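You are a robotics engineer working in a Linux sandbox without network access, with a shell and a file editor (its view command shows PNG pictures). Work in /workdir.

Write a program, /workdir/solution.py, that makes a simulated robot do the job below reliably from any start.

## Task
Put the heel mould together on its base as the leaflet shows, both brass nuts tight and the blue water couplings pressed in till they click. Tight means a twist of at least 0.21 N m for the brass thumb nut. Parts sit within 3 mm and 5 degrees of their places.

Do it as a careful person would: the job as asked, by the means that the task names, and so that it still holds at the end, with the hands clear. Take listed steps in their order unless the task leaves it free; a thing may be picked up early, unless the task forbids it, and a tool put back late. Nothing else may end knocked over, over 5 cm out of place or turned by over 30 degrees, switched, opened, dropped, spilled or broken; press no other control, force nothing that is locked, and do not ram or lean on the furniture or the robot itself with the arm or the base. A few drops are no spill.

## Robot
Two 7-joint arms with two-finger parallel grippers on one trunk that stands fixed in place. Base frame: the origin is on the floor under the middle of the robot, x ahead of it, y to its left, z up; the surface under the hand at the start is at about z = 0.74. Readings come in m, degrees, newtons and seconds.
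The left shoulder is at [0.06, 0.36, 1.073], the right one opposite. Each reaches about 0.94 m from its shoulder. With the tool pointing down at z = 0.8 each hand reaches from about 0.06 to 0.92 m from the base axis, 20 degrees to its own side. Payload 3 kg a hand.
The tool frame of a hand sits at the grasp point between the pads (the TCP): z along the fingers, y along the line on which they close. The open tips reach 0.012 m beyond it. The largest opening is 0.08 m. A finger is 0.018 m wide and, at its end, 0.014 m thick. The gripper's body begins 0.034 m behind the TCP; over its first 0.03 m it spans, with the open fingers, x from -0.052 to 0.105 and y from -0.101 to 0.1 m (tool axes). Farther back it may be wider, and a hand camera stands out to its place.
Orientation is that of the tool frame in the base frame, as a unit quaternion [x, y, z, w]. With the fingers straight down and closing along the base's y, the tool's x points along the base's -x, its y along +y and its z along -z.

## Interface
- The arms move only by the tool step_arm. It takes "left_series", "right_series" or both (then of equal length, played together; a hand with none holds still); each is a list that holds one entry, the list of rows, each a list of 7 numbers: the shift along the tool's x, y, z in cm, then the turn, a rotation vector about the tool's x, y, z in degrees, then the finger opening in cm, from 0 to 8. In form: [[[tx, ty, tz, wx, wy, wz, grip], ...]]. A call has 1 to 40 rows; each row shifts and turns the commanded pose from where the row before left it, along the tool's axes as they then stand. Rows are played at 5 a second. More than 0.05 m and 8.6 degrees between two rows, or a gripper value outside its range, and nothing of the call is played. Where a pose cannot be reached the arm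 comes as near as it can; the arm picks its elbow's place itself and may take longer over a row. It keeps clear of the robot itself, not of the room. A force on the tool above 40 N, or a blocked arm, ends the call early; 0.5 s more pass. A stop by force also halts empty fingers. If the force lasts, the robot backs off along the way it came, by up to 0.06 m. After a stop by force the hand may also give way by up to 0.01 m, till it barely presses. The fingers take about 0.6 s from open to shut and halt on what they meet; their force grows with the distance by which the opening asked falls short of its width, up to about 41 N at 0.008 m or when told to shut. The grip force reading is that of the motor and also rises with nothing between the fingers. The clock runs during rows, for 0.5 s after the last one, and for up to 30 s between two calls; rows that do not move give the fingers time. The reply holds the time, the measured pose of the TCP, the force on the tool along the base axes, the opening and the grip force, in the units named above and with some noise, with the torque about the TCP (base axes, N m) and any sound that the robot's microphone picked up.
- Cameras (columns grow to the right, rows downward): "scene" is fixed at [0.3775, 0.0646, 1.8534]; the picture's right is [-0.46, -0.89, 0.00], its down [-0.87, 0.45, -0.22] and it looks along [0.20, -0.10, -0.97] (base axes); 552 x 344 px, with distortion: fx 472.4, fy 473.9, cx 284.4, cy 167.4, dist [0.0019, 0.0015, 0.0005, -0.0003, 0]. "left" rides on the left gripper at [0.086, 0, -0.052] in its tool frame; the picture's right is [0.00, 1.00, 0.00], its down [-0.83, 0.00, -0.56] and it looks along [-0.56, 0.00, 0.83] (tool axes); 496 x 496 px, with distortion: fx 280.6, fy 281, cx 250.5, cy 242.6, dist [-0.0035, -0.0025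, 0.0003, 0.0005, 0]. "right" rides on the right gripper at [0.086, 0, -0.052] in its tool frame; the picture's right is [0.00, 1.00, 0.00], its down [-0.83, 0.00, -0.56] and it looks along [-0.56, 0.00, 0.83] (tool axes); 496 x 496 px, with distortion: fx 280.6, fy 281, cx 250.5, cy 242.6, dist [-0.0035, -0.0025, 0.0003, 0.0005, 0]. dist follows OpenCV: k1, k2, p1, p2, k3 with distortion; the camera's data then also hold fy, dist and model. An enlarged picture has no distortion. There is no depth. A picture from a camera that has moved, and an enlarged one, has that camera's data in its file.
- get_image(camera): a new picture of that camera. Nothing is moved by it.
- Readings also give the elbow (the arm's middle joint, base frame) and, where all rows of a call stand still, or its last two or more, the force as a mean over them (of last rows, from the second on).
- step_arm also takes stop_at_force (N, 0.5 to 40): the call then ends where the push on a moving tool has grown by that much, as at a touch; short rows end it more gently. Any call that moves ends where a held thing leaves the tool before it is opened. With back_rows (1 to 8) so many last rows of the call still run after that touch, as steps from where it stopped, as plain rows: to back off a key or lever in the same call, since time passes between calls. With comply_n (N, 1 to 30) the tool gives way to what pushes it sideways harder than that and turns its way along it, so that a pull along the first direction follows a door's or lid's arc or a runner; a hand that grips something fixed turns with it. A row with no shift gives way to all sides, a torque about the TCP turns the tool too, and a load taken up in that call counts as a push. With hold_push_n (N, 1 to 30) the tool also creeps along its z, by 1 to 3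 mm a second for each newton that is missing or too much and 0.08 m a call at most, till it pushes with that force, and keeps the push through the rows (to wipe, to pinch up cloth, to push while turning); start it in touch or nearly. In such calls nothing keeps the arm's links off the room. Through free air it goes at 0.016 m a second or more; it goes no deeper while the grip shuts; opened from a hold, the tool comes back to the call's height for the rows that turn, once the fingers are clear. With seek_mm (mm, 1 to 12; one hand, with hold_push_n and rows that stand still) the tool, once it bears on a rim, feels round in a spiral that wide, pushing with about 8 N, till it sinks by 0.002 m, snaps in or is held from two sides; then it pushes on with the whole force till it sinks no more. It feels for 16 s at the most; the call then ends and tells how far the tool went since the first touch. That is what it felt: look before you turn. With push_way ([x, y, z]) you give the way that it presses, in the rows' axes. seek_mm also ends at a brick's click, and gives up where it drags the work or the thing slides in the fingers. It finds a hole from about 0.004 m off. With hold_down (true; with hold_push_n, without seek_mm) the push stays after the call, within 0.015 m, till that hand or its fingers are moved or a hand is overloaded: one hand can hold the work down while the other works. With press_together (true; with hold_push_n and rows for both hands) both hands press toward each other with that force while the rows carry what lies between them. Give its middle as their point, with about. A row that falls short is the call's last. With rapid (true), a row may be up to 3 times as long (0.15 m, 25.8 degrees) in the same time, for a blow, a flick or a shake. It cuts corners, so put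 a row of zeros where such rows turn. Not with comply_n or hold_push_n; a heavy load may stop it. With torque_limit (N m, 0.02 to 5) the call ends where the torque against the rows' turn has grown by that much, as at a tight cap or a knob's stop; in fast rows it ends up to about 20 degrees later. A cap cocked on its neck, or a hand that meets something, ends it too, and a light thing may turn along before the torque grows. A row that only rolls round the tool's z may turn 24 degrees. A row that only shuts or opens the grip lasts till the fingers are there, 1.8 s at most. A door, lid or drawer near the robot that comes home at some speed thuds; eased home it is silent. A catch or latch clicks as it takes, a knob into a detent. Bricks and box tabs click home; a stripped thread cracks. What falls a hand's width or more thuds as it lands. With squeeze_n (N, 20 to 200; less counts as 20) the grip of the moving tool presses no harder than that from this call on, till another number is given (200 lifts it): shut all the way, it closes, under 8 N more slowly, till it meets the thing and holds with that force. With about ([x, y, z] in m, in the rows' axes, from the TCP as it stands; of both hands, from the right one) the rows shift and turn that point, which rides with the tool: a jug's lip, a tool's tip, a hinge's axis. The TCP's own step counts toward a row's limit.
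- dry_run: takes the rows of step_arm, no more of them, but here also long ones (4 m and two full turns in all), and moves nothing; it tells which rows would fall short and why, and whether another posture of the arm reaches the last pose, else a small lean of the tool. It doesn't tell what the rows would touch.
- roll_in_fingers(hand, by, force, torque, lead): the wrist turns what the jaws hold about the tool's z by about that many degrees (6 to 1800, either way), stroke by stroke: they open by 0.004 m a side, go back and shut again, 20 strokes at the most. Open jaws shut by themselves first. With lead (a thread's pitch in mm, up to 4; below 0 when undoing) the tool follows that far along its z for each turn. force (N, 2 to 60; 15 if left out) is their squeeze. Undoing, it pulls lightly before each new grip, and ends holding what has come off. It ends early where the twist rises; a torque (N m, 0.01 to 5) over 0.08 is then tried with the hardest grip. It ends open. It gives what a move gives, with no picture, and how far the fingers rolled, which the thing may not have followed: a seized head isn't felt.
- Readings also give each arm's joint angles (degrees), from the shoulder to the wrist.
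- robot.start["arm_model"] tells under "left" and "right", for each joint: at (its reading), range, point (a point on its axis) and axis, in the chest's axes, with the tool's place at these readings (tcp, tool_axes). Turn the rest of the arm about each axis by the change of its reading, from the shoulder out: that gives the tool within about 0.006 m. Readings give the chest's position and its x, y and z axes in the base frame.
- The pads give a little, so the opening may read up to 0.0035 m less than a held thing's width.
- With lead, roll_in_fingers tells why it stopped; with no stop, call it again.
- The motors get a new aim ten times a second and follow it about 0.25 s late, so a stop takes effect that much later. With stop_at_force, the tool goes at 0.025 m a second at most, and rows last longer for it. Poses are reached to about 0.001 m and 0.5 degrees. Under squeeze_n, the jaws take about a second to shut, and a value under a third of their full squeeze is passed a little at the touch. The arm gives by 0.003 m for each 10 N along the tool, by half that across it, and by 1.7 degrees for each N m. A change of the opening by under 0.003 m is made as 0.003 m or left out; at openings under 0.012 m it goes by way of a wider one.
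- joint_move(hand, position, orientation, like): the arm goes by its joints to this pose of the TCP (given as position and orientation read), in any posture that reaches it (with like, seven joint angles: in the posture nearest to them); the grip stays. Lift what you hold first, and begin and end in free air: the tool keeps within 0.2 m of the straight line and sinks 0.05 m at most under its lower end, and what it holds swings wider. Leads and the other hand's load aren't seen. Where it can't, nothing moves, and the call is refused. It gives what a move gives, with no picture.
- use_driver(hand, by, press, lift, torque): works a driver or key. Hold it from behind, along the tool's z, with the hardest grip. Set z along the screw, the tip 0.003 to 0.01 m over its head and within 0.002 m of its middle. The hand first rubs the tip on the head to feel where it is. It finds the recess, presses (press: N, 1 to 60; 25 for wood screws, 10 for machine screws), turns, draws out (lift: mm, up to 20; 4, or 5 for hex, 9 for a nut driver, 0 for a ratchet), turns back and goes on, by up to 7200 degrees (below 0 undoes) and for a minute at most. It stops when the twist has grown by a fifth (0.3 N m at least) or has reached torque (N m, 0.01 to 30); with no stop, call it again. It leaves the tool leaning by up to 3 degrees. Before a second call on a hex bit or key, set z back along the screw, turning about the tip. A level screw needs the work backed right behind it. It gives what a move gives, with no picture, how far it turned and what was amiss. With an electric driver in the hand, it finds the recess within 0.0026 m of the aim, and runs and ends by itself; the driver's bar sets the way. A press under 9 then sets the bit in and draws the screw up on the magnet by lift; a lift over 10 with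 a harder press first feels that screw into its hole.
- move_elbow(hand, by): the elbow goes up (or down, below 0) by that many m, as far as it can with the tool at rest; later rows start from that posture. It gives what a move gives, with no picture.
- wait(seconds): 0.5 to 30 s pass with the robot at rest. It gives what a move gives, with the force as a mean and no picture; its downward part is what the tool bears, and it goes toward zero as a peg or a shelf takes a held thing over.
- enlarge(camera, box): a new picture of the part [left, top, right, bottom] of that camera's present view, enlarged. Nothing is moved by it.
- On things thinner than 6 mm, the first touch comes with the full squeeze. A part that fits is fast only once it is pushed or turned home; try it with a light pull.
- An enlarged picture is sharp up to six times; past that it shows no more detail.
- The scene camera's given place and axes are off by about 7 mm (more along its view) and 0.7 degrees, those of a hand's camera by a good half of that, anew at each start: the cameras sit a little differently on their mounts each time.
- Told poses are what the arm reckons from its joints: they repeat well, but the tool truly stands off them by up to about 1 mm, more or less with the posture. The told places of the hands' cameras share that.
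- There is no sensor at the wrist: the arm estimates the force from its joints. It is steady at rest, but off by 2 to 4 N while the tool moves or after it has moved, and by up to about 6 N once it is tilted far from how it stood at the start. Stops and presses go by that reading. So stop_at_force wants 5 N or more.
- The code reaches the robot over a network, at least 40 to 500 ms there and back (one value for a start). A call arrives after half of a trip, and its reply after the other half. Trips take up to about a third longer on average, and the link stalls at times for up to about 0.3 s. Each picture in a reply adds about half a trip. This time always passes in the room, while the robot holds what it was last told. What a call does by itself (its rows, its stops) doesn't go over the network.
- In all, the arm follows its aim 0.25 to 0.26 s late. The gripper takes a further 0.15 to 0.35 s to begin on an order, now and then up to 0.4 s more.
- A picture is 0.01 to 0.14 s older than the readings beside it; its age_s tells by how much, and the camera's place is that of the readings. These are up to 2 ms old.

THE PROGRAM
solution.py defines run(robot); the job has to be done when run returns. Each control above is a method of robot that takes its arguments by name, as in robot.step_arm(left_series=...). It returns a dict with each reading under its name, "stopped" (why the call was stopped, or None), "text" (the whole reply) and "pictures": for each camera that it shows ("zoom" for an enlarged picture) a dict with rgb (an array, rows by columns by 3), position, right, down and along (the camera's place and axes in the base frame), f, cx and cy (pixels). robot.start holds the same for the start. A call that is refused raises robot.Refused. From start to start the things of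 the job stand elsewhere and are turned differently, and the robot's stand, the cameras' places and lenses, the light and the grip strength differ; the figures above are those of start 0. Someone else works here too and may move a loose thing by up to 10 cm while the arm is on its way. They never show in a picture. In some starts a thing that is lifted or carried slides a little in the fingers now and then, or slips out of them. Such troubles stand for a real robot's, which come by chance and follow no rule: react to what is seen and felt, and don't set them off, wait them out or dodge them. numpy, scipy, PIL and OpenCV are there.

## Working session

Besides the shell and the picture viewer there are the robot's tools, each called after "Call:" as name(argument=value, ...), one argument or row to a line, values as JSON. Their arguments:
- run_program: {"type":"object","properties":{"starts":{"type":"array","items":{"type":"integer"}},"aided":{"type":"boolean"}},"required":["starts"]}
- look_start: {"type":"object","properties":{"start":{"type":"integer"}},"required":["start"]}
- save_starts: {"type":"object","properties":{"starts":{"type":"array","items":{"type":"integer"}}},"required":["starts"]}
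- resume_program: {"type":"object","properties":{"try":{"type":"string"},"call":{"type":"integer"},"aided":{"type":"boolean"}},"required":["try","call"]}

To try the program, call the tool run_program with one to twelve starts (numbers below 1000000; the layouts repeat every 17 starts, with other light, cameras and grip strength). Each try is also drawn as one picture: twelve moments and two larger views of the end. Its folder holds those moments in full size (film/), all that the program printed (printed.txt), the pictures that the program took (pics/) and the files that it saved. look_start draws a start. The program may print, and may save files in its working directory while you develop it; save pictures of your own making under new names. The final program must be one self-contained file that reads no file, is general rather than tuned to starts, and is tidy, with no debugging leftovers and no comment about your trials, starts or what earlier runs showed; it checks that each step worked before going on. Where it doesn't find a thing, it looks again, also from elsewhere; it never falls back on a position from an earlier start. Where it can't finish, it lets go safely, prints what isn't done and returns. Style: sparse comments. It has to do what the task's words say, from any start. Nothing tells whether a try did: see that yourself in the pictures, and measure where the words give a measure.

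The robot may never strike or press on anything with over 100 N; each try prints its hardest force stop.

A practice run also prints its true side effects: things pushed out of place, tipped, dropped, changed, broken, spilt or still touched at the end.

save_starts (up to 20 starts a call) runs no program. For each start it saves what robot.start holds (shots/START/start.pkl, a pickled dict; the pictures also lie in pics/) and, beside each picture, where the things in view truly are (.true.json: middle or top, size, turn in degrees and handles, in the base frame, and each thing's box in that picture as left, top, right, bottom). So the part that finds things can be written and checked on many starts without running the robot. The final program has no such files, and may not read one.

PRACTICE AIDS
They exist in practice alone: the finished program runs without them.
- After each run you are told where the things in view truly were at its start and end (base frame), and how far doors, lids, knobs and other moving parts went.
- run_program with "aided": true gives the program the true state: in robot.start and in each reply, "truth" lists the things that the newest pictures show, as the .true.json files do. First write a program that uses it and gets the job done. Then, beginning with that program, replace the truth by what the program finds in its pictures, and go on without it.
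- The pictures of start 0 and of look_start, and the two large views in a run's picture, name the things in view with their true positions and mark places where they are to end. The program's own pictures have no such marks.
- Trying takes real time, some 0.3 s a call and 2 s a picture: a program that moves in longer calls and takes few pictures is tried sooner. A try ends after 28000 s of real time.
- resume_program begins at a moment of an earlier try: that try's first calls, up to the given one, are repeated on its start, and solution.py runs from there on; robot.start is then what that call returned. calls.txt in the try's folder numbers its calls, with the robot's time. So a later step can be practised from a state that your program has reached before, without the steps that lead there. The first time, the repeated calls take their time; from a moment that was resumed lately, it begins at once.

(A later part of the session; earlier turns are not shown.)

View /workdir/runs/070_start137/film.png

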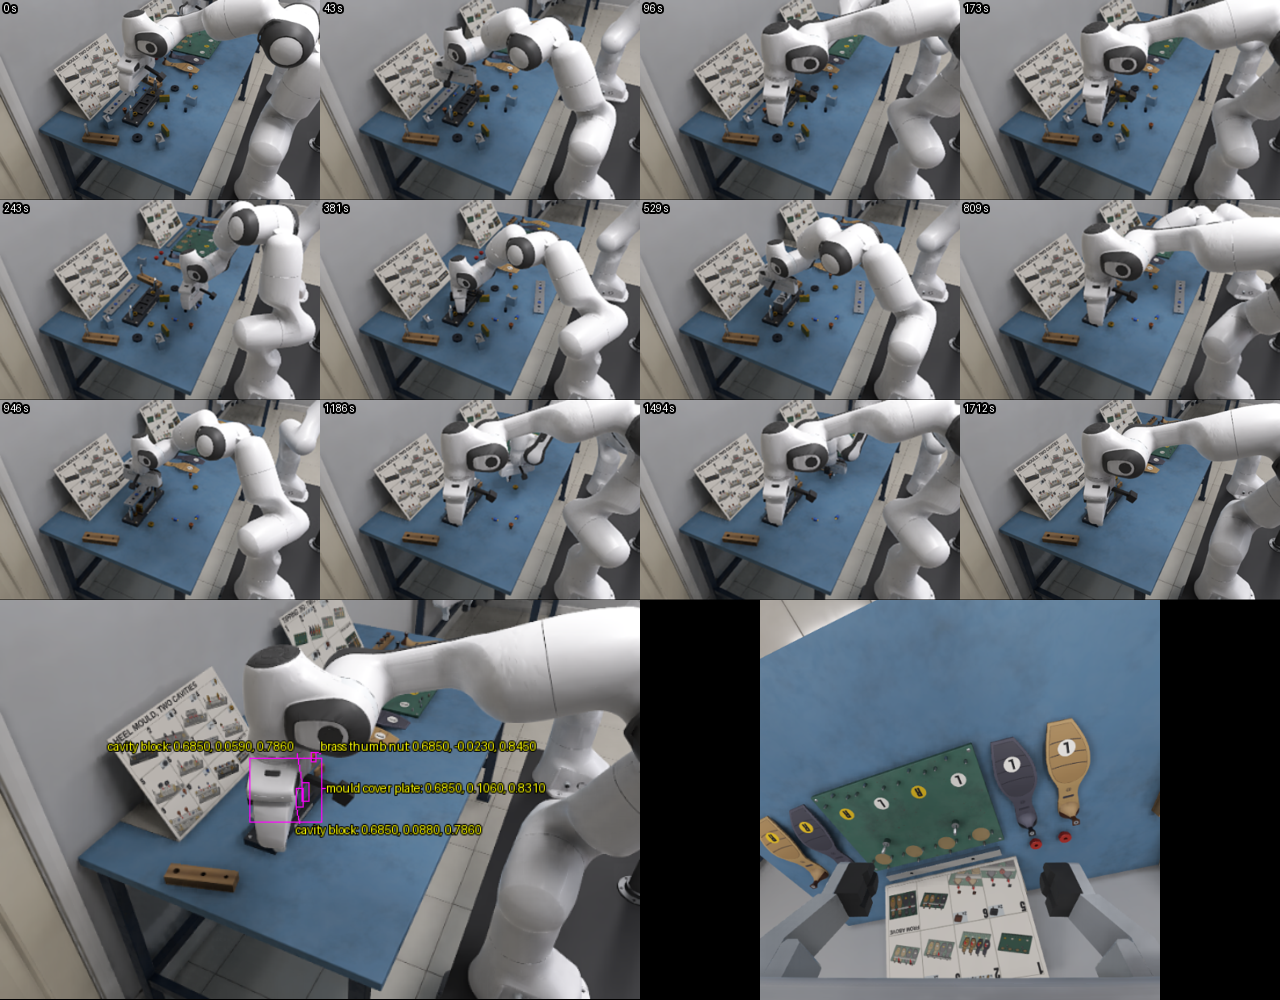

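View /workdir/v/a.png

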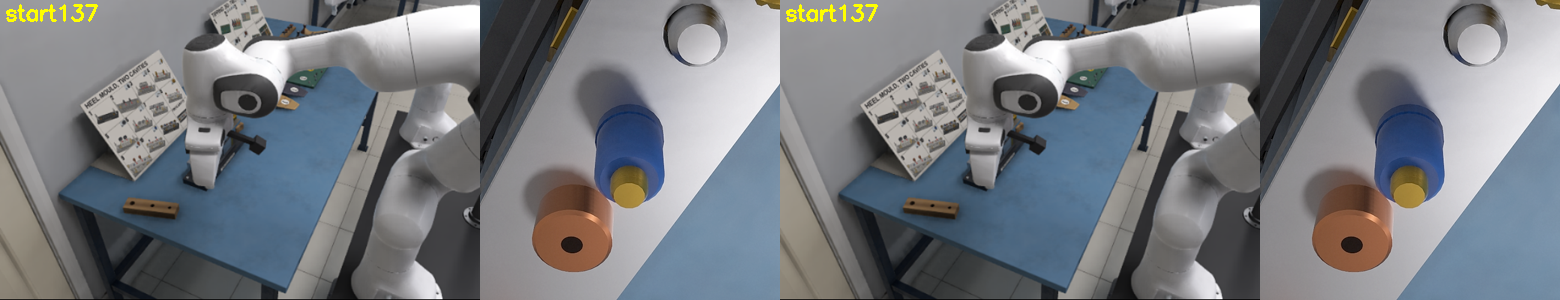

